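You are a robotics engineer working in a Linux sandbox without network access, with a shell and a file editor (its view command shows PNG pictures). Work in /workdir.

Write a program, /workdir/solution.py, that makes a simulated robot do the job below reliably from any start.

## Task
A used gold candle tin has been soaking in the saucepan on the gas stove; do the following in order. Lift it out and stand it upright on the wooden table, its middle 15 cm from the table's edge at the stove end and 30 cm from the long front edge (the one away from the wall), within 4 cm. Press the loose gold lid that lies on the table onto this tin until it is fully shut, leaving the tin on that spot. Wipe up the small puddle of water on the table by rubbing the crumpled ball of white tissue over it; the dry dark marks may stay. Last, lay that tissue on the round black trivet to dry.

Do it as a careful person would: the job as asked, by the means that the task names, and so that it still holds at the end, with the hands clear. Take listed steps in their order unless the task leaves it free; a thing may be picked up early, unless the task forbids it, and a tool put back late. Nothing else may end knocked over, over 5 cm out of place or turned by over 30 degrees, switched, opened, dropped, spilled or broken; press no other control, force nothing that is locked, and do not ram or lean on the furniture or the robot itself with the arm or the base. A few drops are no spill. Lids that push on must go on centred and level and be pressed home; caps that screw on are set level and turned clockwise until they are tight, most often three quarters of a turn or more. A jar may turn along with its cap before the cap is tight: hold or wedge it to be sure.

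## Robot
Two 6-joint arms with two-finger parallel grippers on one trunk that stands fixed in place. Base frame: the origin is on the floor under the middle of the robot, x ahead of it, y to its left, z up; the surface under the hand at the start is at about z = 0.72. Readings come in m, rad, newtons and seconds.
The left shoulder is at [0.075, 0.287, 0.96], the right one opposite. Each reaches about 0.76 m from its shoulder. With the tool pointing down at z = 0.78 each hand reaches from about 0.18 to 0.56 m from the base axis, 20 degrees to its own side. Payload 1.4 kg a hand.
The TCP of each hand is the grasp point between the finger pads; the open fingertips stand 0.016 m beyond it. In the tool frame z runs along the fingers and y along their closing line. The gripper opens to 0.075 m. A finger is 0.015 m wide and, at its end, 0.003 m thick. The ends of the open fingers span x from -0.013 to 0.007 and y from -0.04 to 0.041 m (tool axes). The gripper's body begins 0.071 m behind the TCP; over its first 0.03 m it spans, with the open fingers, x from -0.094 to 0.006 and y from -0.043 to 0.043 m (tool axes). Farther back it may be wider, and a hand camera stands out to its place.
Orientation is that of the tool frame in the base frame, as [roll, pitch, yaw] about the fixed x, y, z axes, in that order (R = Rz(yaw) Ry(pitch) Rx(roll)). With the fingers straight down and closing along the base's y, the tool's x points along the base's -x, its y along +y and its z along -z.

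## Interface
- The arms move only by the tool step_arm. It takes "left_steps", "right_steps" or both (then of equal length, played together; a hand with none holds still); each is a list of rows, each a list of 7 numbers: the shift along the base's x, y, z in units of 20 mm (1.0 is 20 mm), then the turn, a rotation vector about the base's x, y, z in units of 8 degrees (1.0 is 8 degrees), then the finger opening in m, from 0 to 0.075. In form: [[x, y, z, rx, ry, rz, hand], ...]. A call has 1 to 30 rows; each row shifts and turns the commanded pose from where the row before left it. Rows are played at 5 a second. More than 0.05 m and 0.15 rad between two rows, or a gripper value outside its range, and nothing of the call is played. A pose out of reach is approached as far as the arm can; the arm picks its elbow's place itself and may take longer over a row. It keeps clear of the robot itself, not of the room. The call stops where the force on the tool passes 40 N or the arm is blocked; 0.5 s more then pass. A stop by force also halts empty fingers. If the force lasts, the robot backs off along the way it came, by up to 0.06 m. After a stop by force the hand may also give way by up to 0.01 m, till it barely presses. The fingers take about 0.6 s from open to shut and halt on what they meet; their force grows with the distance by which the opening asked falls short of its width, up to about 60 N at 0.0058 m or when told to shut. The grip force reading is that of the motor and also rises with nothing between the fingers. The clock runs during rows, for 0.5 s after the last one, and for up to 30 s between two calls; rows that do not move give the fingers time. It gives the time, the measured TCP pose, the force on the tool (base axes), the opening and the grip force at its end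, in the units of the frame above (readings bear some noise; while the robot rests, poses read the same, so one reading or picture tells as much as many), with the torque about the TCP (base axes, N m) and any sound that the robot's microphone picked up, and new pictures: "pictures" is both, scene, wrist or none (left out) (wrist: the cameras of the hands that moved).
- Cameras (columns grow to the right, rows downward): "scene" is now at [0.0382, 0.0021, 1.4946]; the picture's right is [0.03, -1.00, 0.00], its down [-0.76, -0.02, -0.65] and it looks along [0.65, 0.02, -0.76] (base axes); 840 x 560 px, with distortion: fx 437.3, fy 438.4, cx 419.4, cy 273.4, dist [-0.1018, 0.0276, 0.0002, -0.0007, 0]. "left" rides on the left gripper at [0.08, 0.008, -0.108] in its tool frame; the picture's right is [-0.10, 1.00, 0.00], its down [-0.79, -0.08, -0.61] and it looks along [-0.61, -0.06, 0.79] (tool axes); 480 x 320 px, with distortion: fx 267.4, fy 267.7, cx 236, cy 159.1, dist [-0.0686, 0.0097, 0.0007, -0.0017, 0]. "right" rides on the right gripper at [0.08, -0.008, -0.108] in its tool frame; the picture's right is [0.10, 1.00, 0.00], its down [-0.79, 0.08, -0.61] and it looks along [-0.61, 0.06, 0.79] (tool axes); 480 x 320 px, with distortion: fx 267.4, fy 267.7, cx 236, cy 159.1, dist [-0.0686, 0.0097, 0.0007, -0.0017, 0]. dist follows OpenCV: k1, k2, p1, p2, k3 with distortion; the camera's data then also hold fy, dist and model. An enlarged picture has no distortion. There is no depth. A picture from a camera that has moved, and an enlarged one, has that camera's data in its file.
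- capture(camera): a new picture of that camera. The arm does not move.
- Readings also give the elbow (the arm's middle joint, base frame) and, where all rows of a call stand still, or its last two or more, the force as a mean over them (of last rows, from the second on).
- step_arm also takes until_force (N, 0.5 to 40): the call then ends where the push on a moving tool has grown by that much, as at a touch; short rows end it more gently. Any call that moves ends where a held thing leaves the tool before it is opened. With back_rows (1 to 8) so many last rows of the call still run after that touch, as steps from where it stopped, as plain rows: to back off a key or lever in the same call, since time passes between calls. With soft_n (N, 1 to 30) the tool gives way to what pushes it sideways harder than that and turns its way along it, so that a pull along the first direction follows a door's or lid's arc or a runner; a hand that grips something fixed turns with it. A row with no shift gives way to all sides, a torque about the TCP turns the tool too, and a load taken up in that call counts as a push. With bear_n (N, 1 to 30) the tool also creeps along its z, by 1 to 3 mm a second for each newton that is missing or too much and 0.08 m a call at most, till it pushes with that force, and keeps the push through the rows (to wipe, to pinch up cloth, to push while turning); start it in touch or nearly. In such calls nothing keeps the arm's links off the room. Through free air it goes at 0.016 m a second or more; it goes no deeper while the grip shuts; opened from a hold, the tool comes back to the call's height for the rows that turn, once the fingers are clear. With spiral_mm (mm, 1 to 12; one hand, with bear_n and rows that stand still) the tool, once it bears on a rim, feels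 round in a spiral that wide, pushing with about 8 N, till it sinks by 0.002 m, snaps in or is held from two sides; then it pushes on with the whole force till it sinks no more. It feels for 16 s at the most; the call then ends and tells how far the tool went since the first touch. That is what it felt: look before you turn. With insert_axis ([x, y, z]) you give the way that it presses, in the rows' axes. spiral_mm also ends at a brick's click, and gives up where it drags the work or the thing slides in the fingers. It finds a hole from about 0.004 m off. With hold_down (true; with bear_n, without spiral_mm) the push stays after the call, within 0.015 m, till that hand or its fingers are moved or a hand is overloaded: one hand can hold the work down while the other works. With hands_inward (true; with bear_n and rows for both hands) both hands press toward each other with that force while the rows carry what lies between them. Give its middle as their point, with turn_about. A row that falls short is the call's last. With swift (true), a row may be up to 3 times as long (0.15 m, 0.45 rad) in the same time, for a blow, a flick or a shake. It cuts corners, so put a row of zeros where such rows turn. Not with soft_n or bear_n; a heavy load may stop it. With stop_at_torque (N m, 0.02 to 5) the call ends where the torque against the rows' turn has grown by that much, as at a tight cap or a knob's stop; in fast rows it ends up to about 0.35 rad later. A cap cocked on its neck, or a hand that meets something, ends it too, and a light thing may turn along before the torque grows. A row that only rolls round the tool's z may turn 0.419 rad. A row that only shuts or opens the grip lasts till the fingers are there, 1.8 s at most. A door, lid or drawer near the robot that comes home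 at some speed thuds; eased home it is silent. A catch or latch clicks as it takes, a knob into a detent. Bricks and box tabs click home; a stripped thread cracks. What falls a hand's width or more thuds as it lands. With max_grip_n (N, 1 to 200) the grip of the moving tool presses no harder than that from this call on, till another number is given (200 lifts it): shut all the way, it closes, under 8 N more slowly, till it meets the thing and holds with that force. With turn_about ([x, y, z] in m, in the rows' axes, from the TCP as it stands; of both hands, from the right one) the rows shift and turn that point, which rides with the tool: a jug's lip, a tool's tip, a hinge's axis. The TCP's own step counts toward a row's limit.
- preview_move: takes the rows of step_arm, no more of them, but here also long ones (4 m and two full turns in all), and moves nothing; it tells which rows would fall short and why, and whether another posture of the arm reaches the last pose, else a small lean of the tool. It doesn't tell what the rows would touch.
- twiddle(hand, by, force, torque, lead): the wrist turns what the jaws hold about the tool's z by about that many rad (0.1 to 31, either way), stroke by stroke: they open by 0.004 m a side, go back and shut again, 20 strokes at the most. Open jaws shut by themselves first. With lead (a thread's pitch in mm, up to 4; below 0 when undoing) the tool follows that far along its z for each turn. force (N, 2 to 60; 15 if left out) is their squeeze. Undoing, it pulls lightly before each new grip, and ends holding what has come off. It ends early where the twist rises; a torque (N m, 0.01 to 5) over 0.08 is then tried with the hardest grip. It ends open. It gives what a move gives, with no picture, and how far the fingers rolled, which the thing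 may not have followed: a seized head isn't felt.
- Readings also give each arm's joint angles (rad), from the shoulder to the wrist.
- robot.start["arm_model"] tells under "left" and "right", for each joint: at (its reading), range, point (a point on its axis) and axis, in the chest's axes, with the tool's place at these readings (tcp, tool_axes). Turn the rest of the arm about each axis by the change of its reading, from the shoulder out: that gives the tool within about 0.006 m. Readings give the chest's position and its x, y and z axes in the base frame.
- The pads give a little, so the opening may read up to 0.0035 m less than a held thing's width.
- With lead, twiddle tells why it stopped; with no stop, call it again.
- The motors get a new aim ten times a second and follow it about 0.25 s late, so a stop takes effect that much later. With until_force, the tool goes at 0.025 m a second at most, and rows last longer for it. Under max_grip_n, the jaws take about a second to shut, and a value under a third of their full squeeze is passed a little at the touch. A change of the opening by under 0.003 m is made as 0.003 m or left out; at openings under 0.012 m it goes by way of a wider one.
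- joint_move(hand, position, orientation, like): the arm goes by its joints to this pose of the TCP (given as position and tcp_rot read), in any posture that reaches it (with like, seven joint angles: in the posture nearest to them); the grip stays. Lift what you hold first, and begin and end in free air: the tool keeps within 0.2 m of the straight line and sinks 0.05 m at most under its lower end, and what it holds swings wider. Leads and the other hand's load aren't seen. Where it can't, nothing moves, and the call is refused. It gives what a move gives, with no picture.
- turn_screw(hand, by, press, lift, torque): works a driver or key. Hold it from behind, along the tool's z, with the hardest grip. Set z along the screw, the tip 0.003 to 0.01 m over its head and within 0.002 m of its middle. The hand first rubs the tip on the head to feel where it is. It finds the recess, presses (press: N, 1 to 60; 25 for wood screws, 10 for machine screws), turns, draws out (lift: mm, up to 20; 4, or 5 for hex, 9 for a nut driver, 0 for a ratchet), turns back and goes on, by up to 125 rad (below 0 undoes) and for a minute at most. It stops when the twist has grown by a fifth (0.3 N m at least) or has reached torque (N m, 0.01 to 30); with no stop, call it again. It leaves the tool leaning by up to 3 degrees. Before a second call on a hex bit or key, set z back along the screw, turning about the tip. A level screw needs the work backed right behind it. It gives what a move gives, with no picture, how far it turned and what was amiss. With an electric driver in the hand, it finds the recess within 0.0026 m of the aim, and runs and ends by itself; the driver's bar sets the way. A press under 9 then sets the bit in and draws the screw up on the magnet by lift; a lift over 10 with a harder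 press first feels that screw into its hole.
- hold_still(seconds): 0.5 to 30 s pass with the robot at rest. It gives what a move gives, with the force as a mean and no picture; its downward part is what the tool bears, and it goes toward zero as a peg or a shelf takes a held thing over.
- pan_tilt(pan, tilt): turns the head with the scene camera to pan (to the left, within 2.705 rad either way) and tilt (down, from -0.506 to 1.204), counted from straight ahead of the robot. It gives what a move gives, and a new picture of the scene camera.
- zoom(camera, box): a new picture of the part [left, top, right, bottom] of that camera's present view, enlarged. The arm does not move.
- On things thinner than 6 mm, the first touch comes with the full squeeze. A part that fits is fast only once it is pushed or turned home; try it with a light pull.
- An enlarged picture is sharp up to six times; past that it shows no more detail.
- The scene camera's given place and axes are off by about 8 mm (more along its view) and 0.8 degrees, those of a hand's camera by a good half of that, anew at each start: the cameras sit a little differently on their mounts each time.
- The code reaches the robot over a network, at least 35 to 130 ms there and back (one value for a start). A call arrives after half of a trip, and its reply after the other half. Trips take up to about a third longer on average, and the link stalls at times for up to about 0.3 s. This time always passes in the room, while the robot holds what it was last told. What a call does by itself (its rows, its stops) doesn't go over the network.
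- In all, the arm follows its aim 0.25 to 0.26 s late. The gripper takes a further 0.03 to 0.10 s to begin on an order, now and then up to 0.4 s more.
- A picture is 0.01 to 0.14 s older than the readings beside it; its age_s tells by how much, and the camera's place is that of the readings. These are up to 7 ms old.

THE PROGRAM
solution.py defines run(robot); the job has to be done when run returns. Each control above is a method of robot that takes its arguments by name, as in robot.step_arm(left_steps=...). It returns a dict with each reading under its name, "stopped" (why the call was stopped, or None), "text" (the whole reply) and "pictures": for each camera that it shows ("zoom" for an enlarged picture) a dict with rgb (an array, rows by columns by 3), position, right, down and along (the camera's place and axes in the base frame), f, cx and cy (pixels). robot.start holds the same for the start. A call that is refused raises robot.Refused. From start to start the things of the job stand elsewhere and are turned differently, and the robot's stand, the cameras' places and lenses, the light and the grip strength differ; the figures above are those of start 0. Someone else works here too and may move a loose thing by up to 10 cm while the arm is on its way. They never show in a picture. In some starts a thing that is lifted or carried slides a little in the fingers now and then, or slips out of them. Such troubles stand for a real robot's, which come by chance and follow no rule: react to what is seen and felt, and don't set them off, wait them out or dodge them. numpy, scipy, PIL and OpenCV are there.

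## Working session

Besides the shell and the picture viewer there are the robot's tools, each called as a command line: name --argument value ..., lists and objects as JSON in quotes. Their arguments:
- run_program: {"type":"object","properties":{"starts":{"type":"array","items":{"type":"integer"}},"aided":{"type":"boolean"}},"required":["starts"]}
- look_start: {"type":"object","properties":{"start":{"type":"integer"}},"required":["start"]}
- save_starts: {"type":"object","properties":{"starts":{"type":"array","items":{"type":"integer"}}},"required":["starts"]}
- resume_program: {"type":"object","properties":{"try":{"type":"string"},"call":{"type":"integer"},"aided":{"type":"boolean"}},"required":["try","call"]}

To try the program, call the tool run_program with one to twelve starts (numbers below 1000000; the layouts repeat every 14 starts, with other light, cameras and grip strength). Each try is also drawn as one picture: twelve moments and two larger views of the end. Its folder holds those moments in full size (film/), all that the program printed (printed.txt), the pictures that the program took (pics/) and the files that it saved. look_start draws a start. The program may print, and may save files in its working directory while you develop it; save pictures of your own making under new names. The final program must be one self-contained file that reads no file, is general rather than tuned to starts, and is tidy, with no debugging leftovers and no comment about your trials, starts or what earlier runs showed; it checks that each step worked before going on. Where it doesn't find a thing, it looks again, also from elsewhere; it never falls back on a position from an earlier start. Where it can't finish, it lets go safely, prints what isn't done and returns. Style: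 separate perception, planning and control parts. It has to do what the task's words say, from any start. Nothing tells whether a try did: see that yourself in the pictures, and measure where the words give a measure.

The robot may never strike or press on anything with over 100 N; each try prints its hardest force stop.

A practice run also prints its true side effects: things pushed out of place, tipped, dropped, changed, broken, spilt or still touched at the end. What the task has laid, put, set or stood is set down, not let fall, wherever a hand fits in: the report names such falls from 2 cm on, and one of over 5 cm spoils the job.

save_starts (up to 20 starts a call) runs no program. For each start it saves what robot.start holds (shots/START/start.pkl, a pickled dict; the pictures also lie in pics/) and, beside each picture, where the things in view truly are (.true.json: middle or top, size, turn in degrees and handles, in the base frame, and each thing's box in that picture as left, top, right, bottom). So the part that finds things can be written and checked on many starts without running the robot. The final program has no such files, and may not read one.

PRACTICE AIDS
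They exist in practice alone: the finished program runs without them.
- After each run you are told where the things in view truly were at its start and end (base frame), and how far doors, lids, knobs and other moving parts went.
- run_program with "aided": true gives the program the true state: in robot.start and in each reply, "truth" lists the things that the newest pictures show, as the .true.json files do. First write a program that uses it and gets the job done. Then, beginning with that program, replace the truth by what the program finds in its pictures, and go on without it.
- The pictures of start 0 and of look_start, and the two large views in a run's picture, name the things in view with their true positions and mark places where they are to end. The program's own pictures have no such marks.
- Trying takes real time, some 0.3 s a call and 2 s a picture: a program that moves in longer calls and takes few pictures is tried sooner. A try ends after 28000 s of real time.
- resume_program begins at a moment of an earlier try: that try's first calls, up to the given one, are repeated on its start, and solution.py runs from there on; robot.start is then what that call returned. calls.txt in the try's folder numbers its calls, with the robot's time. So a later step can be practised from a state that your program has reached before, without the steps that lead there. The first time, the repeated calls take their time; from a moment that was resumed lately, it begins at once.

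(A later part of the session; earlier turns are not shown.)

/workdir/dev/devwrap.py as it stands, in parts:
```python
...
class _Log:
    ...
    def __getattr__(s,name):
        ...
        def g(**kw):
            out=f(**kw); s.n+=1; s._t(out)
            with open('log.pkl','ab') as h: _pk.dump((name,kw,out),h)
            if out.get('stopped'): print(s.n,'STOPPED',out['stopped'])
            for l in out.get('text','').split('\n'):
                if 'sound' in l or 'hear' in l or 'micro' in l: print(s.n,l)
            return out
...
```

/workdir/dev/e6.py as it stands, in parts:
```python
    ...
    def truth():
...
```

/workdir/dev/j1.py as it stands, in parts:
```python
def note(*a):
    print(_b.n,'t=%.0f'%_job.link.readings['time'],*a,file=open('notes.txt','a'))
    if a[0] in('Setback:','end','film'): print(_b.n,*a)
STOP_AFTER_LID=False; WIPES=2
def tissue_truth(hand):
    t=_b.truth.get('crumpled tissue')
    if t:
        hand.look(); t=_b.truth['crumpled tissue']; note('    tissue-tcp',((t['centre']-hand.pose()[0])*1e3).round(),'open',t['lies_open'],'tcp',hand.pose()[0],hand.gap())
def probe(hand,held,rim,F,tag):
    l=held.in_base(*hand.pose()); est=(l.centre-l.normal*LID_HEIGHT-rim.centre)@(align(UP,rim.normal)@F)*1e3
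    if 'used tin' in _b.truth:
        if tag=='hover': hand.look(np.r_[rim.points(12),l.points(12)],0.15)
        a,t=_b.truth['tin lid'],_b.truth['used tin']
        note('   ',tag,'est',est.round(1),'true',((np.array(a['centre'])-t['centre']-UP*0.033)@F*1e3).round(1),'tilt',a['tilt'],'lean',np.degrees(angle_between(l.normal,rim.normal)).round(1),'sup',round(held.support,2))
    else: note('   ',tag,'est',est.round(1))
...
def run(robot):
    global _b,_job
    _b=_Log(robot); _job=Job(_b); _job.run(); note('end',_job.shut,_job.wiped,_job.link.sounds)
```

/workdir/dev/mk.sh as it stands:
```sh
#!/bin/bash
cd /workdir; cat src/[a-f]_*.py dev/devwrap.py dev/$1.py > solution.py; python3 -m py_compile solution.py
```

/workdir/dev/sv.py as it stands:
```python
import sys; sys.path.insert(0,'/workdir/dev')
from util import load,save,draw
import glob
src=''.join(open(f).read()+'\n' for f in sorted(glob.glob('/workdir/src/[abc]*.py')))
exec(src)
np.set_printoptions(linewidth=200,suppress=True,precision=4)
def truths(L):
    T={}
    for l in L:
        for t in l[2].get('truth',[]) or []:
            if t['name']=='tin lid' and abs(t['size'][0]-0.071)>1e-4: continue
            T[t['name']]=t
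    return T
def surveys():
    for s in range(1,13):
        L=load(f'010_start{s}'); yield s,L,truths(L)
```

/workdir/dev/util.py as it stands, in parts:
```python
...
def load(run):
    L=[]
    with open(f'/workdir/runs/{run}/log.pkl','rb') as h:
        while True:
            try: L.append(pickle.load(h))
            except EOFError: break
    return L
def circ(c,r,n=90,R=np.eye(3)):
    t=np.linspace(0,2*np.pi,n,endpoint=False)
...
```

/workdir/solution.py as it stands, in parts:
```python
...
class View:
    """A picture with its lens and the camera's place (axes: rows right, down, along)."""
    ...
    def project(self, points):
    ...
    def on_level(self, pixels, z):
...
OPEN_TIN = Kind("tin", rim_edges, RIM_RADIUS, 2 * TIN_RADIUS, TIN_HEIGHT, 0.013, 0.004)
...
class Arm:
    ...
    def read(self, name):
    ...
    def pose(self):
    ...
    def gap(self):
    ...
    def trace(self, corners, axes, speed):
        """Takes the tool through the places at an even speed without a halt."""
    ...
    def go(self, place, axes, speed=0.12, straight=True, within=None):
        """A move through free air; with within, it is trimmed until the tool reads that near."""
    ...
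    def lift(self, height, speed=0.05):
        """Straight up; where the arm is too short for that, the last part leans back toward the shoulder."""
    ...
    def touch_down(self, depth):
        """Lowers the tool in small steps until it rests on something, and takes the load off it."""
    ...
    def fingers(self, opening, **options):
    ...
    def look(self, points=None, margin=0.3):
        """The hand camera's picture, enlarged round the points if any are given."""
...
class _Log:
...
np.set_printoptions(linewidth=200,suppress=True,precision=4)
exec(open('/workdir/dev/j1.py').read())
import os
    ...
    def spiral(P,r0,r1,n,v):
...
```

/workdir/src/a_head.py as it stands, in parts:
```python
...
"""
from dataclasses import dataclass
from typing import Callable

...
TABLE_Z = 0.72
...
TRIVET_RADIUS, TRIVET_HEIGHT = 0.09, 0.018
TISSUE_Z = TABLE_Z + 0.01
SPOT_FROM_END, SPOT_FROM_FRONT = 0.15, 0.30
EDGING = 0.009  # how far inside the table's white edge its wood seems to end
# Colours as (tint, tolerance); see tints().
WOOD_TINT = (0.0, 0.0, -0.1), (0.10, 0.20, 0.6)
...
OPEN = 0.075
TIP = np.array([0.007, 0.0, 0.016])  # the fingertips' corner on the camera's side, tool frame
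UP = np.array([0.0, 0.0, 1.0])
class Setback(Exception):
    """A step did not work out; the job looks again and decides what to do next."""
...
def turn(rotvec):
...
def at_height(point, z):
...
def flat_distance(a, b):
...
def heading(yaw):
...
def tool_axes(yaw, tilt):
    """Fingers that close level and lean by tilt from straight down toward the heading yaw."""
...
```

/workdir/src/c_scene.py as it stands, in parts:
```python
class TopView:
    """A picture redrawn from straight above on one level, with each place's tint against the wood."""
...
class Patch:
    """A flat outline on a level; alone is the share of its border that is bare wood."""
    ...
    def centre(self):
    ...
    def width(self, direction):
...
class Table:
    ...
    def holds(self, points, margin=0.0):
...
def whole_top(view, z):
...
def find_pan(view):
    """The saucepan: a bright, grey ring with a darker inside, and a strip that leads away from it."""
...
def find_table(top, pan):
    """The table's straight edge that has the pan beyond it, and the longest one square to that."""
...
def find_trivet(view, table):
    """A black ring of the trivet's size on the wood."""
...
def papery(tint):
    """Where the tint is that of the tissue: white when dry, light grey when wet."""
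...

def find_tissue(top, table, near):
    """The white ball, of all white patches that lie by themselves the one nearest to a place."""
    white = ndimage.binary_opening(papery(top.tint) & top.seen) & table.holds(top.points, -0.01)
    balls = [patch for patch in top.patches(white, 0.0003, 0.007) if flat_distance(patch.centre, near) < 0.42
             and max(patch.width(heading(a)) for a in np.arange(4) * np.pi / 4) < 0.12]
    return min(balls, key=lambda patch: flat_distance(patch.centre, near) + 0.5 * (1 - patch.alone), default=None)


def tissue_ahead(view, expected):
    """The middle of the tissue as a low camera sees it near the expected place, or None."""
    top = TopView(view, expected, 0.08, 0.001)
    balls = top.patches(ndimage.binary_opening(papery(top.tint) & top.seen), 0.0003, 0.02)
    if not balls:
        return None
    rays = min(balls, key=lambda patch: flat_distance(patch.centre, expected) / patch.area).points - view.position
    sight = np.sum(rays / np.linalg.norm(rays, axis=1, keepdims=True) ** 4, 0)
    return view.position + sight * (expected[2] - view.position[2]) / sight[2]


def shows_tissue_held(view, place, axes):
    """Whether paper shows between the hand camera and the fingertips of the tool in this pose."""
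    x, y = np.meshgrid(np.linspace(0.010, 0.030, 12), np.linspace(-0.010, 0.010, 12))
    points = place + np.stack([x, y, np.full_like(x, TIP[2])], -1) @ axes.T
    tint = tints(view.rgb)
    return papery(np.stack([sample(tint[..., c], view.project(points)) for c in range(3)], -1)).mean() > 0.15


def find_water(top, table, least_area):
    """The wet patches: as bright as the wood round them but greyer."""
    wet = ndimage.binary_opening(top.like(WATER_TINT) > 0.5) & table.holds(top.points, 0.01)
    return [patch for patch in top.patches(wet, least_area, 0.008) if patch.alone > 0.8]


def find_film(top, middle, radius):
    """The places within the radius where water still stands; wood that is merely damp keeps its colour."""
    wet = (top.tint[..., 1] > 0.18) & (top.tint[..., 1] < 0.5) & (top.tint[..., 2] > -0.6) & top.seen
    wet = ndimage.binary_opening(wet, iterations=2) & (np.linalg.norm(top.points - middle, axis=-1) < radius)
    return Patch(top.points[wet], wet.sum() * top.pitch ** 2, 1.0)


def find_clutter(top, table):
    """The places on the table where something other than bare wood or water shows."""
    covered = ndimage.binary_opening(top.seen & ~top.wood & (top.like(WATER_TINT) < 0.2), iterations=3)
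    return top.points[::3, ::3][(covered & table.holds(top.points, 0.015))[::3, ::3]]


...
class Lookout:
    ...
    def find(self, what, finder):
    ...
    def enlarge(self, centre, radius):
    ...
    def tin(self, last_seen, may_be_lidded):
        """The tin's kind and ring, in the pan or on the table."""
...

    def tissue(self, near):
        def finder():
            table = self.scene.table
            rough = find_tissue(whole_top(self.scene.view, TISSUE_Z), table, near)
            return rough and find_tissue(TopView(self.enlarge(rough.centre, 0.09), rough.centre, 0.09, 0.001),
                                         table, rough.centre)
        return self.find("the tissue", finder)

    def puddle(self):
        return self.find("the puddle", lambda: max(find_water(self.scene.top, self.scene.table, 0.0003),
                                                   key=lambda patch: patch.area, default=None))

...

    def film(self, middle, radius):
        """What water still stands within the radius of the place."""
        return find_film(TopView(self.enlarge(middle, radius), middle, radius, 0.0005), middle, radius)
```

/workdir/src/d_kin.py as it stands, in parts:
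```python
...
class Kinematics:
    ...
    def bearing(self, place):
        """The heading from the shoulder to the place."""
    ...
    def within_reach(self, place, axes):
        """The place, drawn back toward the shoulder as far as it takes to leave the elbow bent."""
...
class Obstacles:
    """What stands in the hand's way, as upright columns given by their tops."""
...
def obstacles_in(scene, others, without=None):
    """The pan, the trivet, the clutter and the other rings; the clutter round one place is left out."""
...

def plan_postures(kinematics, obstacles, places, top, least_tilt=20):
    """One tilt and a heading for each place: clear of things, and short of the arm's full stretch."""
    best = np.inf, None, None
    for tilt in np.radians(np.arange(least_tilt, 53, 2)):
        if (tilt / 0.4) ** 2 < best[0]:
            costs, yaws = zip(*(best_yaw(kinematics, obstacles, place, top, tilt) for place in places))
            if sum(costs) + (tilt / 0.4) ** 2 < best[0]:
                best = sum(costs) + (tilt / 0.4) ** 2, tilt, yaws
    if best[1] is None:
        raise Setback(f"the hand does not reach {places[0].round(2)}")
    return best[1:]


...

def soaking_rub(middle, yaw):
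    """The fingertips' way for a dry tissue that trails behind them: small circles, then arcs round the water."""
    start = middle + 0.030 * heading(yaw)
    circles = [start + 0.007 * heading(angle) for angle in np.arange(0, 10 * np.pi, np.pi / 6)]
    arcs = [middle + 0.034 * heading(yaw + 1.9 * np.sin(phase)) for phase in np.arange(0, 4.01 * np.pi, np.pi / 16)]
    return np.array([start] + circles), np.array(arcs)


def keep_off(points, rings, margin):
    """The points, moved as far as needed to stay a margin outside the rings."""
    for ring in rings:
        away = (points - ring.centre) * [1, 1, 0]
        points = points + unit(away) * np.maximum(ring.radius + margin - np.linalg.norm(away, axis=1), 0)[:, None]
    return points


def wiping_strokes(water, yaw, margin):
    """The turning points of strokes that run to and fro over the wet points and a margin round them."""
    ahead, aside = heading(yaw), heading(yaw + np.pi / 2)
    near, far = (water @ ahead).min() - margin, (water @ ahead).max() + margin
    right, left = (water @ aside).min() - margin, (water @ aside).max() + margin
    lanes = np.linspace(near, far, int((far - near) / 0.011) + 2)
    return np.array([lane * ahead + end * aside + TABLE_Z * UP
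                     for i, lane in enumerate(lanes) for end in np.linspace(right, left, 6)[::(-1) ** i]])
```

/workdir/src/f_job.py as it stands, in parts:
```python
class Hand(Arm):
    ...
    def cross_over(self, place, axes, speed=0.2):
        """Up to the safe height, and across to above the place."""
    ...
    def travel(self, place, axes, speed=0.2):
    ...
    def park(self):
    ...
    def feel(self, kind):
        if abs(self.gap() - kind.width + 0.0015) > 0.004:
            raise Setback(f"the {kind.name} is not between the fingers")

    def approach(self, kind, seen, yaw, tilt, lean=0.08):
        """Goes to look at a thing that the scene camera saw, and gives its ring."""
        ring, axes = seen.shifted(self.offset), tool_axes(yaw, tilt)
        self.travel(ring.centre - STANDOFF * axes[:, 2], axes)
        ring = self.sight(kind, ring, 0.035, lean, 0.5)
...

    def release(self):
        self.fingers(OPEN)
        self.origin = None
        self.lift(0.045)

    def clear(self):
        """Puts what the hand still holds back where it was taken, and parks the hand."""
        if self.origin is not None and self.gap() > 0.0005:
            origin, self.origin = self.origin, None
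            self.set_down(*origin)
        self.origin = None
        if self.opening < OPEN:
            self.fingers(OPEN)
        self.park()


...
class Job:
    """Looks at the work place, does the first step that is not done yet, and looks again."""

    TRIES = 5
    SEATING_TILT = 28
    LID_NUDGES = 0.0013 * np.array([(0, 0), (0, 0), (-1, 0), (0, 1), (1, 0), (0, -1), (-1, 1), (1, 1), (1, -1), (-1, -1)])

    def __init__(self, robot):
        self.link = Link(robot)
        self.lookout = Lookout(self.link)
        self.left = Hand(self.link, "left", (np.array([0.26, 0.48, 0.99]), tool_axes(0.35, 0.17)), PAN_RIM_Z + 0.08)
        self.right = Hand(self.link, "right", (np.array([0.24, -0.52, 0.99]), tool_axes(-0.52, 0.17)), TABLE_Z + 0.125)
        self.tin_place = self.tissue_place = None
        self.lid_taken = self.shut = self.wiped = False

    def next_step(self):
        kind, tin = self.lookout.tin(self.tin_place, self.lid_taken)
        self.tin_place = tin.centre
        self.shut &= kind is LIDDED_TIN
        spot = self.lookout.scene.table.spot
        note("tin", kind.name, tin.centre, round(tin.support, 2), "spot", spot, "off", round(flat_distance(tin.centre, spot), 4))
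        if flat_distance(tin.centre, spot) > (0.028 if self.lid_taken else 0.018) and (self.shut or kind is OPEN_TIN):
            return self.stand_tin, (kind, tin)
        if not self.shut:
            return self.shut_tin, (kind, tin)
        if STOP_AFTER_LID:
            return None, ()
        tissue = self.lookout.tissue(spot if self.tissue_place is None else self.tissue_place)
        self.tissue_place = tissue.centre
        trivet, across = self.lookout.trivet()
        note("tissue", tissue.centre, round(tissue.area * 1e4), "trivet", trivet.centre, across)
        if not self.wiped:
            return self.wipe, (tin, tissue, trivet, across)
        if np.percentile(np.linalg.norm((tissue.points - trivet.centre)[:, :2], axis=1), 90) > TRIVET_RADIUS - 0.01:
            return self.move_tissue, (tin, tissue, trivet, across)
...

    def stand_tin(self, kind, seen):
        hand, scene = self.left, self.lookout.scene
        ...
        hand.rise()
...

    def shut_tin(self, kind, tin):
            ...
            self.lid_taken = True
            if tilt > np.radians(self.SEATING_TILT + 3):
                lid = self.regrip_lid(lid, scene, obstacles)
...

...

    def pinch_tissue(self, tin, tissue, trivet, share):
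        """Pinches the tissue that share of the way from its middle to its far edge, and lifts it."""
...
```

View /workdir/dev/a.png

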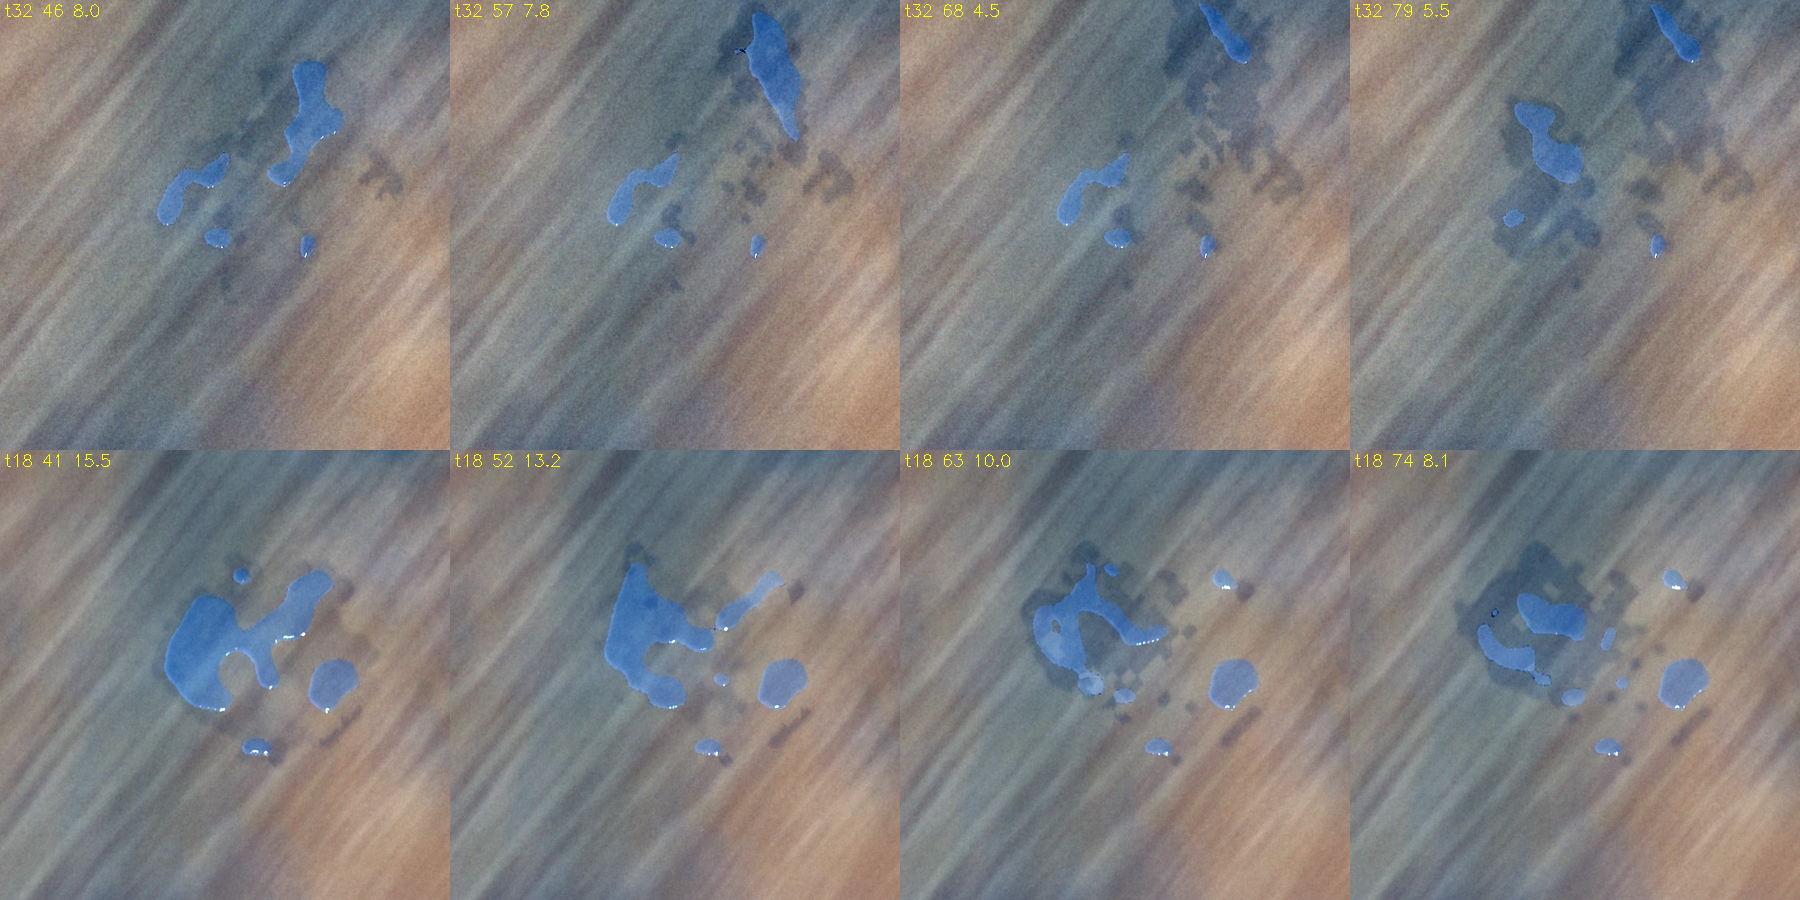

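```bash
cd /workdir && python3 - <<'E'
import re
def cut(s,a,b,new):
    i=s.index(a); j=s.index(b,i) if b else len(s); return s[:i]+new+s[j:]
p='src/c_scene.py'; s=open(p).read()
s=cut(s,'def find_tissue(','def tissue_ahead','''def paper_patches(top, greatest_area):
    return top.patches(ndimage.binary_opening(papery(top.tint) & top.seen), 0.0002, greatest_area)


def find_tissue(top, table, trivet, near):
    """Of the small white patches that lie by themselves or on the trivet, the one nearest to a place."""
    def cost(patch):
        on_trivet = trivet is not None and flat_distance(patch.centre, trivet.centre) < TRIVET_RADIUS + 0.03
        return flat_distance(patch.centre, near) + (0.0 if on_trivet else 0.5 * (1 - patch.alone))

    balls = [patch for patch in paper_patches(top, 0.007)
             if table.holds(patch.centre, 0.01) and flat_distance(patch.centre, table.spot) < 0.55
             and all(0.012 < patch.width(heading(a)) < 0.13 for a in np.arange(4) * np.pi / 4)]
    return min((patch for patch in balls if cost(patch) < 0.55), key=cost, default=None)


''')
s=s.replace('''    top = TopView(view, expected, 0.08, 0.001)
    balls = top.patches(ndimage.binary_opening(papery(top.tint) & top.seen), 0.0003, 0.02)
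''','''    balls = paper_patches(TopView(view, expected, 0.08, 0.001), 0.02)
''')
s=cut(s,'def shows_tissue_held(','def find_water','''def tissue_aside(view, fingertips, yaw):
    """How far to the left the tissue lies that trails on the table ahead of the fingertips."""
    patches = paper_patches(TopView(view, fingertips + 0.03 * heading(yaw), 0.065, 0.001), 0.02)
    points = np.vstack([fingertips] + [patch.points for patch in patches])
    aside = (points - fingertips) @ heading(yaw + np.pi / 2)
    return float(np.clip(0.4 * (aside.min() + aside.max()), -0.02, 0.02))


''')
s=cut(s,'def find_film(','def find_clutter','''def find_film(view, scene, middle, radius, tin):
    """The places within the radius where water still stands; wood that is merely damp keeps its colour."""
    top = TopView(view, middle, radius, 0.0005)
    blueness = top.tint[..., 1]
    wet = ndimage.binary_opening((blueness > 0.18) & (blueness < 0.5) & (top.tint[..., 2] > -0.6), iterations=2)
    points = top.points[wet & top.seen]
    keep = (np.linalg.norm(points - middle, axis=1) < radius) & scene.table.holds(points, 0.015)
    for z in np.linspace(TABLE_Z, tin.centre[2], 5):
        hidden = view.on_level(view.project(at_height(tin.centre, z)), TABLE_Z)
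        keep &= np.linalg.norm(points - hidden, axis=1) > tin.radius + 0.01
    return Patch(points[keep], keep.sum() * top.pitch ** 2, 1.0)


''')
s=cut(s,'    def tissue(self, near):','    def puddle(','''    def tissue(self, near):
        def finder():
            table, trivet = self.scene.table, self.scene.trivet
            rough = find_tissue(whole_top(self.scene.view, TISSUE_Z), table, trivet, near)
            return rough and find_tissue(TopView(self.enlarge(rough.centre, 0.08), rough.centre, 0.08, 0.001),
                                         table, trivet, rough.centre)
        return self.find("the tissue", finder)

''')
s=cut(s,'    def film(self',None,'''    def film(self, middle, tin):
        """What water still stands round the place."""
        return find_film(self.enlarge(middle, WIPED_RADIUS), self.scene, middle, WIPED_RADIUS, tin)


''')
open(p,'w').write(s)

p='src/a_head.py'; s=open(p).read()
s=s.replace("TISSUE_Z = TABLE_Z + 0.01\n","TISSUE_Z = TABLE_Z + 0.01\nTISSUE_LEAD = 0.03  # how far the middle of the pinched tissue lies ahead of the fingertips\nWIPED_RADIUS = 0.11  # how far from the puddle's middle the rubbing may spread water\n")
open(p,'w').write(s)

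p='src/d_kin.py'; s=open(p).read()
s=cut(s,'def soaking_rub(','def keep_off','''def spiral(middle, radius, turns):
    """A level way that winds out from the middle to the radius."""
    shares = np.linspace(0, 1, 12 * turns + 1)
    return np.array([middle + (0.004 + share * (radius - 0.004)) * heading(2 * np.pi * turns * share)
                     for share in shares])


def wettest(film):
    """The place where the tissue covers the most of the film."""
    points = film.points[::len(film.points) // 500 + 1]
    near = np.linalg.norm(points[:, None] - points, axis=-1) < 0.02
    return points[near[near.sum(1).argmax()]].mean(0)


''')
s=cut(s,'def wiping_strokes(',None,'')
open(p,'w').write(s)

p='src/f_job.py'; s=open(p).read()
s=cut(s,'    def pinch_tissue(',None,'''    def pinch_tissue(self, tin, tissue):
        """Pinches the tissue by its near edge, deeper after each miss, so that most of it stays free to soak."""
        hand, scene = self.right, self.lookout.scene
        share = max(0.85 - 0.3 * self.missed_pinches, 0.0)

        def edge(yaw):
            return share * np.percentile((tissue.points - tissue.centre) @ heading(yaw), 3) * heading(yaw)

        aim = tissue.centre + edge(hand.kinematics.bearing(tissue.centre)) + 0.007 * UP
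        tilt, (yaw,) = plan_postures(hand.kinematics, obstacles_in(scene, [tin], tissue.centre), [aim],
                                     hand.safe_z, self.PINCHING_TILT)
        note("plan", np.degrees([tilt, yaw]), "edge", edge(yaw), "offset", hand.offset)
        axes, ahead, aside = tool_axes(yaw, tilt), heading(yaw), heading(yaw + np.pi / 2)
        middle = tissue.centre + hand.offset
        for move, back, up in ((hand.travel, 0.06, 0.075), (hand.go, 0.035, 0.04)):
            move(middle - back * ahead + up * UP, axes)
            seen = tissue_ahead(hand.look(), middle)
            note("  tissue seen", None if seen is None else np.round([(seen - middle) @ ahead * 1e3, (seen - middle) @ aside * 1e3], 1))
            if seen is None or abs((seen - middle) @ aside) > 0.022 or abs((seen - middle) @ ahead) > 0.035:
                raise Setback("the tissue is not where the hand expects it")
            middle = middle + ((seen - middle) @ aside) * aside
        place = middle + edge(yaw) - axes @ TIP
        hand.go(place + 0.008 * UP, axes, 0.05, within=0.004)
        hand.touch_down(0.035)
        hand.fingers(0.0, max_grip_n=15)
        note("  pinched", hand.pose()[0], ((hand.pose()[0] - place) * 1e3).round(1), hand.gap())
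        self.missed_pinches += 1
        hand.feel_tissue()
        hand.origin = hand.pose()
        hand.lift(0.04)
        hand.feel_tissue()
        self.missed_pinches = 0

    def wipe(self, tin, tissue, trivet):
        """Rubs the tissue over the puddle, and then over whatever water is still to be seen."""
        hand = self.right
        self.puddle = self.puddle or self.lookout.puddle()
        self.pinch_tissue(tin, tissue)
        self.tissue_place = self.puddle.centre
        yaw = hand.kinematics.bearing(self.puddle.centre)
        if self.rubs == 0:
            self.rub(self.puddle.centre, 0.017, 7, tin, trivet)
        while True:
            hand.cross_over(self.puddle.centre + 0.16 * heading(yaw - 1.2), tool_axes(yaw, self.RUBBING_TILT))
            hand.feel_tissue()
            self.film = self.lookout.film(self.puddle.centre, tin)
            note("film", round(self.film.area * 1e4, 1), "of", round(self.puddle.area * 1e4, 1))
            if self.film.area < self.FEW_DROPS or self.rubs >= self.MOST_RUBS:
                break
            self.rub(wettest(self.film), 0.015, 3, tin, trivet)
        self.wiped = True
        self.lay_tissue()

    def rub(self, water, radius, turns, tin, trivet):
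        """Drapes the tissue on the place and rubs in slow circles, with the fingertips just off the table."""
        hand = self.right
        yaw = hand.kinematics.bearing(water)
        axes, ahead = tool_axes(yaw, self.RUBBING_TILT), heading(yaw)

        def tool_places(fingertips):
            clear = keep_off(keep_off(np.atleast_2d(fingertips), [trivet], 0.02), [tin], 0.05)
            return clear + hand.offset - axes @ TIP

        middle = water - TISSUE_LEAD * ahead
        start = tool_places(middle)[0]
        above = start + 0.06 * UP + (0.035 * ahead if self.rubs else 0.0)
        hand.travel(hand.kinematics.within_reach(above, axes), axes)
        hand.feel_tissue()
        hand.go(start + 0.008 * UP, axes, 0.04)
        if self.rubs == 0:
            hand.touch_down(0.03)
            hand.offset[2] += hand.pose()[0][2] - start[2]
        hand.origin = tool_places(middle)[0], axes
        aside = tissue_aside(hand.look(), at_height(start + axes @ TIP, TISSUE_Z + hand.offset[2]), yaw)
        note("  rub", ((water - self.puddle.centre) * 1e3).round(), "aside", round(aside * 1e3), "offset", hand.offset)
        tissue_truth(hand, water + hand.offset)
        hand.trace(tool_places(spiral(middle - aside * heading(yaw + np.pi / 2), radius, turns)) + 0.002 * UP,
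                   axes, 0.015)
        tissue_truth(hand, water + hand.offset)
        hand.feel_tissue()
        self.rubs += 1

    def move_tissue(self, tin, tissue):
        self.pinch_tissue(tin, tissue)
        self.lay_tissue()

    def lay_tissue(self):
        """Lowers the hanging tissue while drawing it across the trivet's bars, and lets go."""
        hand = self.right
        trivet = self.trivet
        for _ in range(3):
            middle = trivet.centre + hand.offset
            yaw = hand.kinematics.bearing(middle)
            tilt, _ = plan_postures(hand.kinematics, Obstacles([]), [middle + 0.02 * UP], hand.safe_z)
            axes = tool_axes(yaw, tilt)
            hand.cross_over(middle + 0.02 * heading(yaw), axes, 0.15)
            expected, (trivet, across) = trivet, self.lookout.trivet()
            note("  trivet", trivet.centre, round(trivet.support, 2), across, np.degrees(tilt))
            if flat_distance(expected.centre, trivet.centre) < 0.012:
                break
        hand.feel_tissue()
        across = across * np.sign(across @ heading(yaw))
        fingertips = middle - 0.008 * heading(yaw) - axes @ TIP
        hand.go(hand.kinematics.within_reach(fingertips + 0.015 * across + 0.06 * UP, axes), axes, 0.06)
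        hand.go(fingertips - 0.025 * across + 0.006 * UP, axes, 0.04, within=0.004)
        self.tissue_place = trivet.centre
        hand.release(0.03)
        tissue_truth(hand, middle)

    def undone(self):
        """The steps that are not known to be done."""
        steps = (("the tin stands on its spot", self.stood), ("the lid is shut", self.shut),
                 ("the puddle is wiped up", self.wiped), ("the tissue lies on the trivet", self.laid))
        return [name for name, done in steps if not done]

    def run(self):
        tries = Counter()
        while max(tries.values(), default=0) <= self.TRIES:
            step = self.next_step
            try:
                self.left.clear()
                self.right.clear()
                step, arguments = self.next_step()
                if step is None or tries[step] == self.TRIES:
                    break
                step(*arguments)
            except Setback as setback:
                print(f"Setback: {setback}")
                note("Setback", setback)
            tries[step] += 1
        for hand in (self.left, self.right):
            hand.give_up()
        for name in self.undone():
            print(f"Not done: {name}")


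def run(robot):
    Job(robot).run()
''')
s=s.replace('''    def release(self):
        self.fingers(OPEN)
''','''    def release(self, opening=OPEN):
        self.fingers(opening)
''')
s=s.replace('''            raise Setback(f"the {kind.name} is not between the fingers")
''','''            raise Setback(f"the {kind.name} is not between the fingers")

    def feel_tissue(self):
        if not 0.0003 < self.gap() < 0.006:
            raise Setback("the tissue is not between the fingers")
''')
s=s.replace("self.gap() > 0.0005:","self.gap() > 0.0003:")
s=s.replace('''            self.fingers(OPEN)
        self.park()
''','''            self.fingers(OPEN)
        self.park()

    def give_up(self):
        """Leaves the hand empty and out of the way, as far as that can be done."""
        for _ in range(2):
            with suppress(Setback):
                return self.clear()
''')
s=s.replace('''    SEATING_TILT = 28
''','''    SEATING_TILT, PINCHING_TILT, RUBBING_TILT = np.radians([28, 34, 12])
    MOST_RUBS = 9
    FEW_DROPS = 0.00015  # so small an area of water may stay
''')
s=s.replace("np.radians(self.SEATING_TILT + 3)","self.SEATING_TILT + np.radians(3)")
s=s.replace('''        self.tin_place = self.tissue_place = None
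        self.lid_taken = self.shut = self.wiped = False
''','''        self.tin_place = self.tissue_place = self.trivet = self.puddle = self.film = None
        self.stood = self.lid_taken = self.shut = self.wiped = self.laid = False
        self.rubs = self.missed_pinches = 0
''')
s=cut(s,'        if flat_distance(tin.centre, spot) > (0.028','    def stand_tin','''        self.stood = flat_distance(tin.centre, spot) < (0.028 if self.lid_taken else 0.018)
        if not self.stood and (self.shut or kind is OPEN_TIN):
            return self.stand_tin, (kind, tin)
        if not self.shut:
            return self.shut_tin, (kind, tin)
        if STOP_AFTER_LID: return None, ()
        self.trivet, _ = self.lookout.trivet()
        tissue = self.lookout.tissue(spot if self.tissue_place is None else self.tissue_place)
        self.tissue_place = tissue.centre
        note("tissue", tissue.centre, round(tissue.area * 1e4), "trivet", self.trivet.centre)
        if not self.wiped:
            return self.wipe, (tin, tissue, self.trivet)
        from_middle = np.linalg.norm((tissue.points - self.trivet.centre)[:, :2], axis=1)
        self.laid = np.percentile(from_middle, 90) < TRIVET_RADIUS - 0.01
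        return (None, ()) if self.laid else (self.move_tissue, (tin, tissue))

''')
open(p,'w').write(s)

p='src/d_kin.py'; s=open(p).read()
s=s.replace("top, least_tilt=20):","top, least_tilt=np.radians(20)):").replace("for tilt in np.radians(np.arange(least_tilt, 53, 2)):","for tilt in np.arange(least_tilt, np.radians(53), np.radians(2)):")
open(p,'w').write(s)
p='src/a_head.py'; s=open(p).read()
s=s.replace("from dataclasses import dataclass\n","from collections import Counter\nfrom contextlib import suppress\nfrom dataclasses import dataclass\n")
open(p,'w').write(s)
p='dev/j1.py'; s=open(p).read()
s=cut(s,'def tissue_truth','def probe','''def tissue_truth(hand,aim):
    if _b.truth.get('crumpled tissue'):
        hand.look(); t=_b.truth['crumpled tissue']; F=turn(UP*hand.kinematics.bearing(aim)); note('    tissue-tcp',((t['centre']-hand.pose()[0])@F*1e3).round(),'-aim',((t['centre']-aim)@F*1e3).round(),'open',t['lies_open'],'z',hand.pose()[0][2],hand.gap())
''')
s=s.replace("if a[0] in('Setback:','end','film'): print(_b.n,*a)","if a[0] in('end',): print(_b.n,*a)").replace("; WIPES=2","").replace("note('end',_job.shut,_job.wiped,_job.link.sounds)","note('end',_job.rubs,_job.film and round(_job.film.area*1e4,1),_job.link.sounds)")
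open(p,'w').write(s)
E
tail -12 src/d_kin.py; dev/mk.sh j1; python3 -m pyflakes solution.py 2>&1 | head; cd dev; python3 - <<'E'
from sv import *
for s,L,T in surveys():
    v=View(L[3][2]['pictures']['scene']); top=whole_top(v,TABLE_Z); tb=find_table(top,find_pan(v)); tv=find_trivet(v,tb); w=find_water(top,tb,.0003); ti=find_tissue(whole_top(v,TISSUE_Z),tb,tv,tb.spot)
    print(s,[(p.centre[:2].round(3),round(p.area*1e4,1)) for p in w],'trivet',tv.centre[:2],round(flat_distance(tv.centre,w[0].centre),3),'tissue',ti.centre[:2],round(ti.alone,2), round(np.hypot(*(w[0].centre[:2]-[.075,-.287])),3))
E
```

```text
    near = np.linalg.norm(points[:, None] - points, axis=-1) < 0.02
    return points[near[near.sum(1).argmax()]].mean(0)


def keep_off(points, rings, margin):
    """The points, moved as far as needed to stay a margin outside the rings."""
    for ring in rings:
        away = (points - ring.centre) * [1, 1, 0]
        points = points + unit(away) * np.maximum(ring.radius + margin - np.linalg.norm(away, axis=1), 0)[:, None]
    return points


python3.13: No module named pyflakes
1 [(array([ 0.449, -0.195]), np.float64(12.0))] trivet [ 0.566 -0.394] 0.231 tissue [ 0.684  -0.1214] 0.97 0.385
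2 [(array([ 0.412, -0.211]), np.float64(12.5))] trivet [ 0.57  -0.294] 0.178 tissue [ 0.6483 -0.1422] 1.0 0.346
3 [(array([ 0.455, -0.254]), np.float64(12.3))] trivet [ 0.606 -0.374] 0.193 tissue [ 0.6924 -0.182 ] 0.99 0.381
4 [(array([ 0.428, -0.25 ]), np.float64(13.4))] trivet [ 0.614 -0.466] 0.285 tissue [ 0.6719 -0.1742] 0.97 0.355
5 [(array([ 0.422, -0.231]), np.float64(12.8))] trivet [ 0.558 -0.356] 0.185 tissue [ 0.6609 -0.1559] 0.99 0.352
6 [(array([ 0.415, -0.241]), np.float64(12.1))] trivet [ 0.52 -0.45] 0.234 tissue [ 0.6547 -0.1696] 0.96 0.343
7 [(array([ 0.418, -0.232]), np.float64(13.0))] trivet [ 0.546 -0.454] 0.256 tissue [ 0.6643 -0.1582] 0.97 0.347
8 [(array([ 0.409, -0.228]), np.float64(12.6))] trivet [ 0.552 -0.344] 0.184 tissue [ 0.6488 -0.156 ] 0.98 0.339
9 [(array([ 0.43 , -0.219]), np.float64(12.1))] trivet [ 0.606 -0.308] 0.197 tissue [ 0.6682 -0.1465] 0.97 0.361
10 [(array([ 0.434, -0.226]), np.float64(12.6))] trivet [ 0.614 -0.352] 0.219 tissue [ 0.6743 -0.1535] 0.98 0.365
11 [(array([ 0.413, -0.23 ]), np.float64(12.7))] trivet [ 0.566 -0.348] 0.193 tissue [ 0.6503 -0.1587] 1.0 0.343
12 [(array([ 0.439, -0.194]), np.float64(12.2))] trivet [ 0.52  -0.384] 0.207 tissue [ 0.6735 -0.1205] 0.97 0.376
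```

```bash
cd /workdir && sed -i 's/above = start + 0.06 \* UP + (0.035 \* ahead if self.rubs else 0.0)/above = start + 0.06 * UP + 0.035 * ahead/' src/f_job.py && sed -i 's/^def run(robot):\n    Job(robot).run()//' src/f_job.py && python3 - <<'E'
p='/workdir/dev/devwrap.py'; s=open(p).read()
s=s.replace("with open('log.pkl','ab') as h: _pk.dump((name,kw,out),h)","with open('log.pkl','ab') as h: _pk.dump((name,kw,dict(out,pictures={c:dict(q,rgb=cv2.imencode('.jpg',np.asarray(q['rgb']),[1,96,cv2.IMWRITE_JPEG_SAMPLING_FACTOR,cv2.IMWRITE_JPEG_SAMPLING_FACTOR_444])[1]) for c,q in (out.get('pictures') or {}).items()})),h)")
open(p,'w').write(s)
p='/workdir/dev/util.py'; s=open(p).read()
s=s.replace("    return L\n","""    for l in L:
        for q in (l[2].get('pictures') or {}).values():
            if q['rgb'].ndim<3: q['rgb']=cv2.imdecode(q['rgb'],1)
    return L
""",1)
open(p,'w').write(s)
E
dev/mk.sh j1
```

```text
(no output)
```

run_program --starts '[29,36,37,40]' --aided true

```text
start 29: the program ran to its end; ended at 493 s after 269 calls; force stops 0; side effects: none; picture: runs/028_start29/film.png
truly, at the start (base frame, m): used tin middle [0.424, 0.269, 0.775], turned -45.0 degrees; table middle top [0.636, -0.141, 0.72], turned -45.0 degrees; crumpled tissue middle [0.694, -0.121, 0.729], its own corners [[0.648, -0.114, 0.726], [0.698, -0.155, 0.72], [0.734, -0.123, 0.72], [0.691, -0.088, 0.721]], 61% lying open; trivet top [0.574, -0.397, 0.738], turned -117.0 degrees; saucepan middle [0.467, 0.212, 0.785], turned -57.0 degrees; gas knob middle [0.308, 0.248, 0.644], turned to -0.0 degrees (shut 0.0, open -120.0); tin lid middle [0.615, -0.007, 0.726], turned -45.0 degrees
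truly, at the end (base frame, m): used tin middle [0.474, -0.056, 0.747], turned -81.0 degrees; table middle top [0.636, -0.141, 0.72], turned -45.0 degrees; crumpled tissue middle [0.564, -0.393, 0.745], its own corners [[0.543, -0.374, 0.748], [0.566, -0.39, 0.744], [0.586, -0.397, 0.745], [0.58, -0.385, 0.741]], 23% lying open; trivet top [0.574, -0.397, 0.738], turned -117.0 degrees; saucepan middle [0.467, 0.212, 0.785], turned -57.0 degrees; gas knob middle [0.308, 0.248, 0.644], turned to -0.0 degrees (shut 0.0, open -120.0); trivet middle [0.574, -0.397, 0.729], turned -117.0 degrees
truly, parts that move: gas knob turns from 0 (shut) to -120 (open) degrees: -0 at the start, -0 to -0 on the way, -0 at the end; lighter button slides from 0 (shut) to 4 (open) mm: -0 at the start, -0 to -0 on the way, -0 at the end; scale power button slides from 0 (shut) to 1 (open) mm: -0 at the start, -0 to -0 on the way, -0 at the end; scale tare button slides from 0 (shut) to 1 (open) mm: -0 at the start, -0 to -0 on the way, -0 at the end; scale light button slides from 0 (shut) to 1 (open) mm: -0 at the start, -0 to -0 on the way, -0 at the end; notebook cover turns from 0 (shut) to 178 (open) degrees: -0 at the start, -0 to -0 on the way, -0 at the end
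103 heard: snap
269 end 9 22.1 snap

start 36: the program ran to its end; ended at 491 s after 281 calls; force stops 0; side effects: none; picture: runs/028_start36/film.png
truly, at the start (base frame, m): used tin middle [0.389, 0.233, 0.775], turned -45.0 degrees; table middle top [0.601, -0.177, 0.72], turned -45.0 degrees; crumpled tissue middle [0.658, -0.157, 0.729], its own corners [[0.613, -0.15, 0.726], [0.663, -0.19, 0.72], [0.699, -0.158, 0.72], [0.656, -0.124, 0.721]], 61% lying open; trivet top [0.564, -0.346, 0.738], turned -20.0 degrees; saucepan middle [0.431, 0.176, 0.785], turned -57.0 degrees; gas knob middle [0.272, 0.213, 0.644], turned to -0.0 degrees (shut 0.0, open -120.0); tin lid middle [0.58, -0.042, 0.726], turned -45.0 degrees; trivet middle [0.564, -0.346, 0.729], turned -20.0 degrees; bottle cap middle [0.692, 0.158, 0.772], turned -37.0 degrees; tin lid middle [0.704, 0.103, 0.769], turned -51.0 degrees; fineliner pen middle [0.66, 0.187, 0.724], turned -108.0 degrees; oil bottle middle [0.692, 0.158, 0.749], turned -37.0 degrees; tin lid middle [0.701, 0.035, 0.751], turned -43.0 degrees; candle tin middle [0.704, 0.103, 0.747], turned -51.0 degrees; candle tin middle [0.701, 0.035, 0.738], turned -43.0 degrees; bottle cap middle [0.716, 0.165, 0.772], turned 75.0 degrees
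truly, at the end (base frame, m): used tin middle [0.445, -0.1, 0.747], turned -83.0 degrees; table middle top [0.601, -0.177, 0.72], turned -45.0 degrees; crumpled tissue middle [0.578, -0.34, 0.748], its own corners [[0.558, -0.351, 0.76], [0.575, -0.329, 0.748], [0.582, -0.322, 0.748], [0.578, -0.325, 0.753]], 19% lying open; trivet top [0.564, -0.346, 0.738], turned -20.0 degrees; saucepan middle [0.431, 0.176, 0.785], turned -57.0 degrees; gas knob middle [0.272, 0.213, 0.644], turned to -0.0 degrees (shut 0.0, open -120.0); trivet middle [0.564, -0.346, 0.729], turned -20.0 degrees
truly, parts that move: gas knob turns from 0 (shut) to -120 (open) degrees: -0 at the start, -0 to -0 on the way, -0 at the end; lighter button slides from 0 (shut) to 4 (open) mm: -0 at the start, -0 to -0 on the way, -0 at the end; notebook cover turns from 0 (shut) to 178 (open) degrees: -0 at the start, -0 to -0 on the way, -0 at the end
120 heard: snap
281 end 9 18.0 snap

start 37: the program ran to its end; ended at 597 s after 327 calls; force stops 0; side effects: none; picture: runs/028_start37/film.png
truly, at the start (base frame, m): used tin middle [0.389, 0.234, 0.775], turned -45.0 degrees; table middle top [0.601, -0.177, 0.72], turned -45.0 degrees; crumpled tissue middle [0.658, -0.156, 0.729], its own corners [[0.613, -0.15, 0.726], [0.663, -0.19, 0.72], [0.699, -0.158, 0.72], [0.656, -0.124, 0.721]], 61% lying open; trivet top [0.598, -0.319, 0.738], turned 108.0 degrees; saucepan middle [0.431, 0.176, 0.785], turned -57.0 degrees; gas knob middle [0.272, 0.213, 0.644], turned to -0.0 degrees (shut 0.0, open -120.0); pen cap middle [0.623, 0.198, 0.724], turned -108.0 degrees; tin lid middle [0.58, -0.042, 0.726], turned -45.0 degrees; tin lid middle [0.677, 0.226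, 0.769], turned -47.0 degrees; bottle cap middle [0.691, 0.158, 0.772], turned -37.0 degrees; fineliner pen middle [0.66, 0.188, 0.724], turned -108.0 degrees; tin lid middle [0.704, 0.104, 0.769], turned -51.0 degrees; oil bottle middle [0.691, 0.158, 0.749], turned -37.0 degrees; candle tin middle [0.677, 0.226, 0.747], turned -47.0 degrees; bottle cap middle [0.716, 0.165, 0.772], turned 75.0 degrees; candle tin middle [0.704, 0.104, 0.747], turned -51.0 degrees
truly, at the end (base frame, m): used tin middle [0.453, -0.099, 0.747], turned -85.0 degrees; table middle top [0.601, -0.177, 0.72], turned -45.0 degrees; crumpled tissue middle [0.599, -0.31, 0.745], its own corners [[0.574, -0.312, 0.75], [0.599, -0.307, 0.738], [0.613, -0.308, 0.742], [0.603, -0.294, 0.741]], 22% lying open; trivet top [0.598, -0.319, 0.738], turned 108.0 degrees; saucepan middle [0.431, 0.176, 0.785], turned -57.0 degrees; gas knob middle [0.272, 0.213, 0.644], turned to -0.0 degrees (shut 0.0, open -120.0)
truly, parts that move: gas knob turns from 0 (shut) to -120 (open) degrees: -0 at the start, -0 to -0 on the way, -0 at the end; lighter button slides from 0 (shut) to 4 (open) mm: -0 at the start, -0 to -0 on the way, -0 at the end; notebook cover turns from 0 (shut) to 178 (open) degrees: -0 at the start, -0 to -0 on the way, -0 at the end; scale power button slides from 0 (shut) to 1 (open) mm: -0 at the start, -0 to -0 on the way, -0 at the end
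111 heard: snap
Setback: the tissue is not where the hand expects it
Setback: the tissue is not where the hand expects it
Setback: the tissue is not where the hand expects it
Setback: the tissue is not where the hand expects it
Setback: the tissue is not where the hand expects it
Not done: the tissue lies on the trivet
327 end 9 20.4 snap

start 40: the program ran to its end; ended at 493 s after 285 calls; force stops 0; side effects: none; picture: runs/028_start40/film.png
truly, at the start (base frame, m): used tin middle [0.424, 0.269, 0.775], turned -45.0 degrees; table middle top [0.636, -0.141, 0.72], turned -45.0 degrees; crumpled tissue middle [0.694, -0.121, 0.729], its own corners [[0.648, -0.115, 0.726], [0.698, -0.155, 0.72], [0.734, -0.123, 0.72], [0.691, -0.089, 0.721]], 61% lying open; trivet top [0.536, -0.387, 0.738], turned -152.0 degrees; saucepan middle [0.467, 0.212, 0.785], turned -57.0 degrees; gas knob middle [0.308, 0.248, 0.644], turned to -0.0 degrees (shut 0.0, open -120.0)
truly, at the end (base frame, m): used tin middle [0.484, -0.062, 0.747], turned -109.0 degrees; table middle top [0.636, -0.141, 0.72], turned -45.0 degrees; crumpled tissue middle [0.544, -0.38, 0.745], its own corners [[0.52, -0.375, 0.747], [0.545, -0.389, 0.739], [0.566, -0.376, 0.74], [0.546, -0.357, 0.741]], 25% lying open; trivet top [0.536, -0.387, 0.738], turned -152.0 degrees; saucepan middle [0.467, 0.212, 0.785], turned -57.0 degrees; trivet middle [0.536, -0.387, 0.729], turned -152.0 degrees; gas knob middle [0.308, 0.248, 0.644], turned to -0.0 degrees (shut 0.0, open -120.0)
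truly, parts that move: gas knob turns from 0 (shut) to -120 (open) degrees: -0 at the start, -0 to -0 on the way, -0 at the end; lighter button slides from 0 (shut) to 4 (open) mm: -0 at the start, -0 to -0 on the way, -0 at the end; scale light button slides from 0 (shut) to 1 (open) mm: -0 at the start, -0 to -0 on the way, -0 at the end; notebook cover turns from 0 (shut) to 178 (open) degrees: -0 at the start, -0 to -0 on the way, -0 at the end; scale power button slides from 0 (shut) to 1 (open) mm: -0 at the start, -0 to -0 on the way, -0 at the end; scale tare button slides from 0 (shut) to 1 (open) mm: -0 at the start, -0 to -0 on the way, -0 at the end
Setback: the tin is not where the left hand expects it
124 heard: snap
285 end 9 17.2 snap
```

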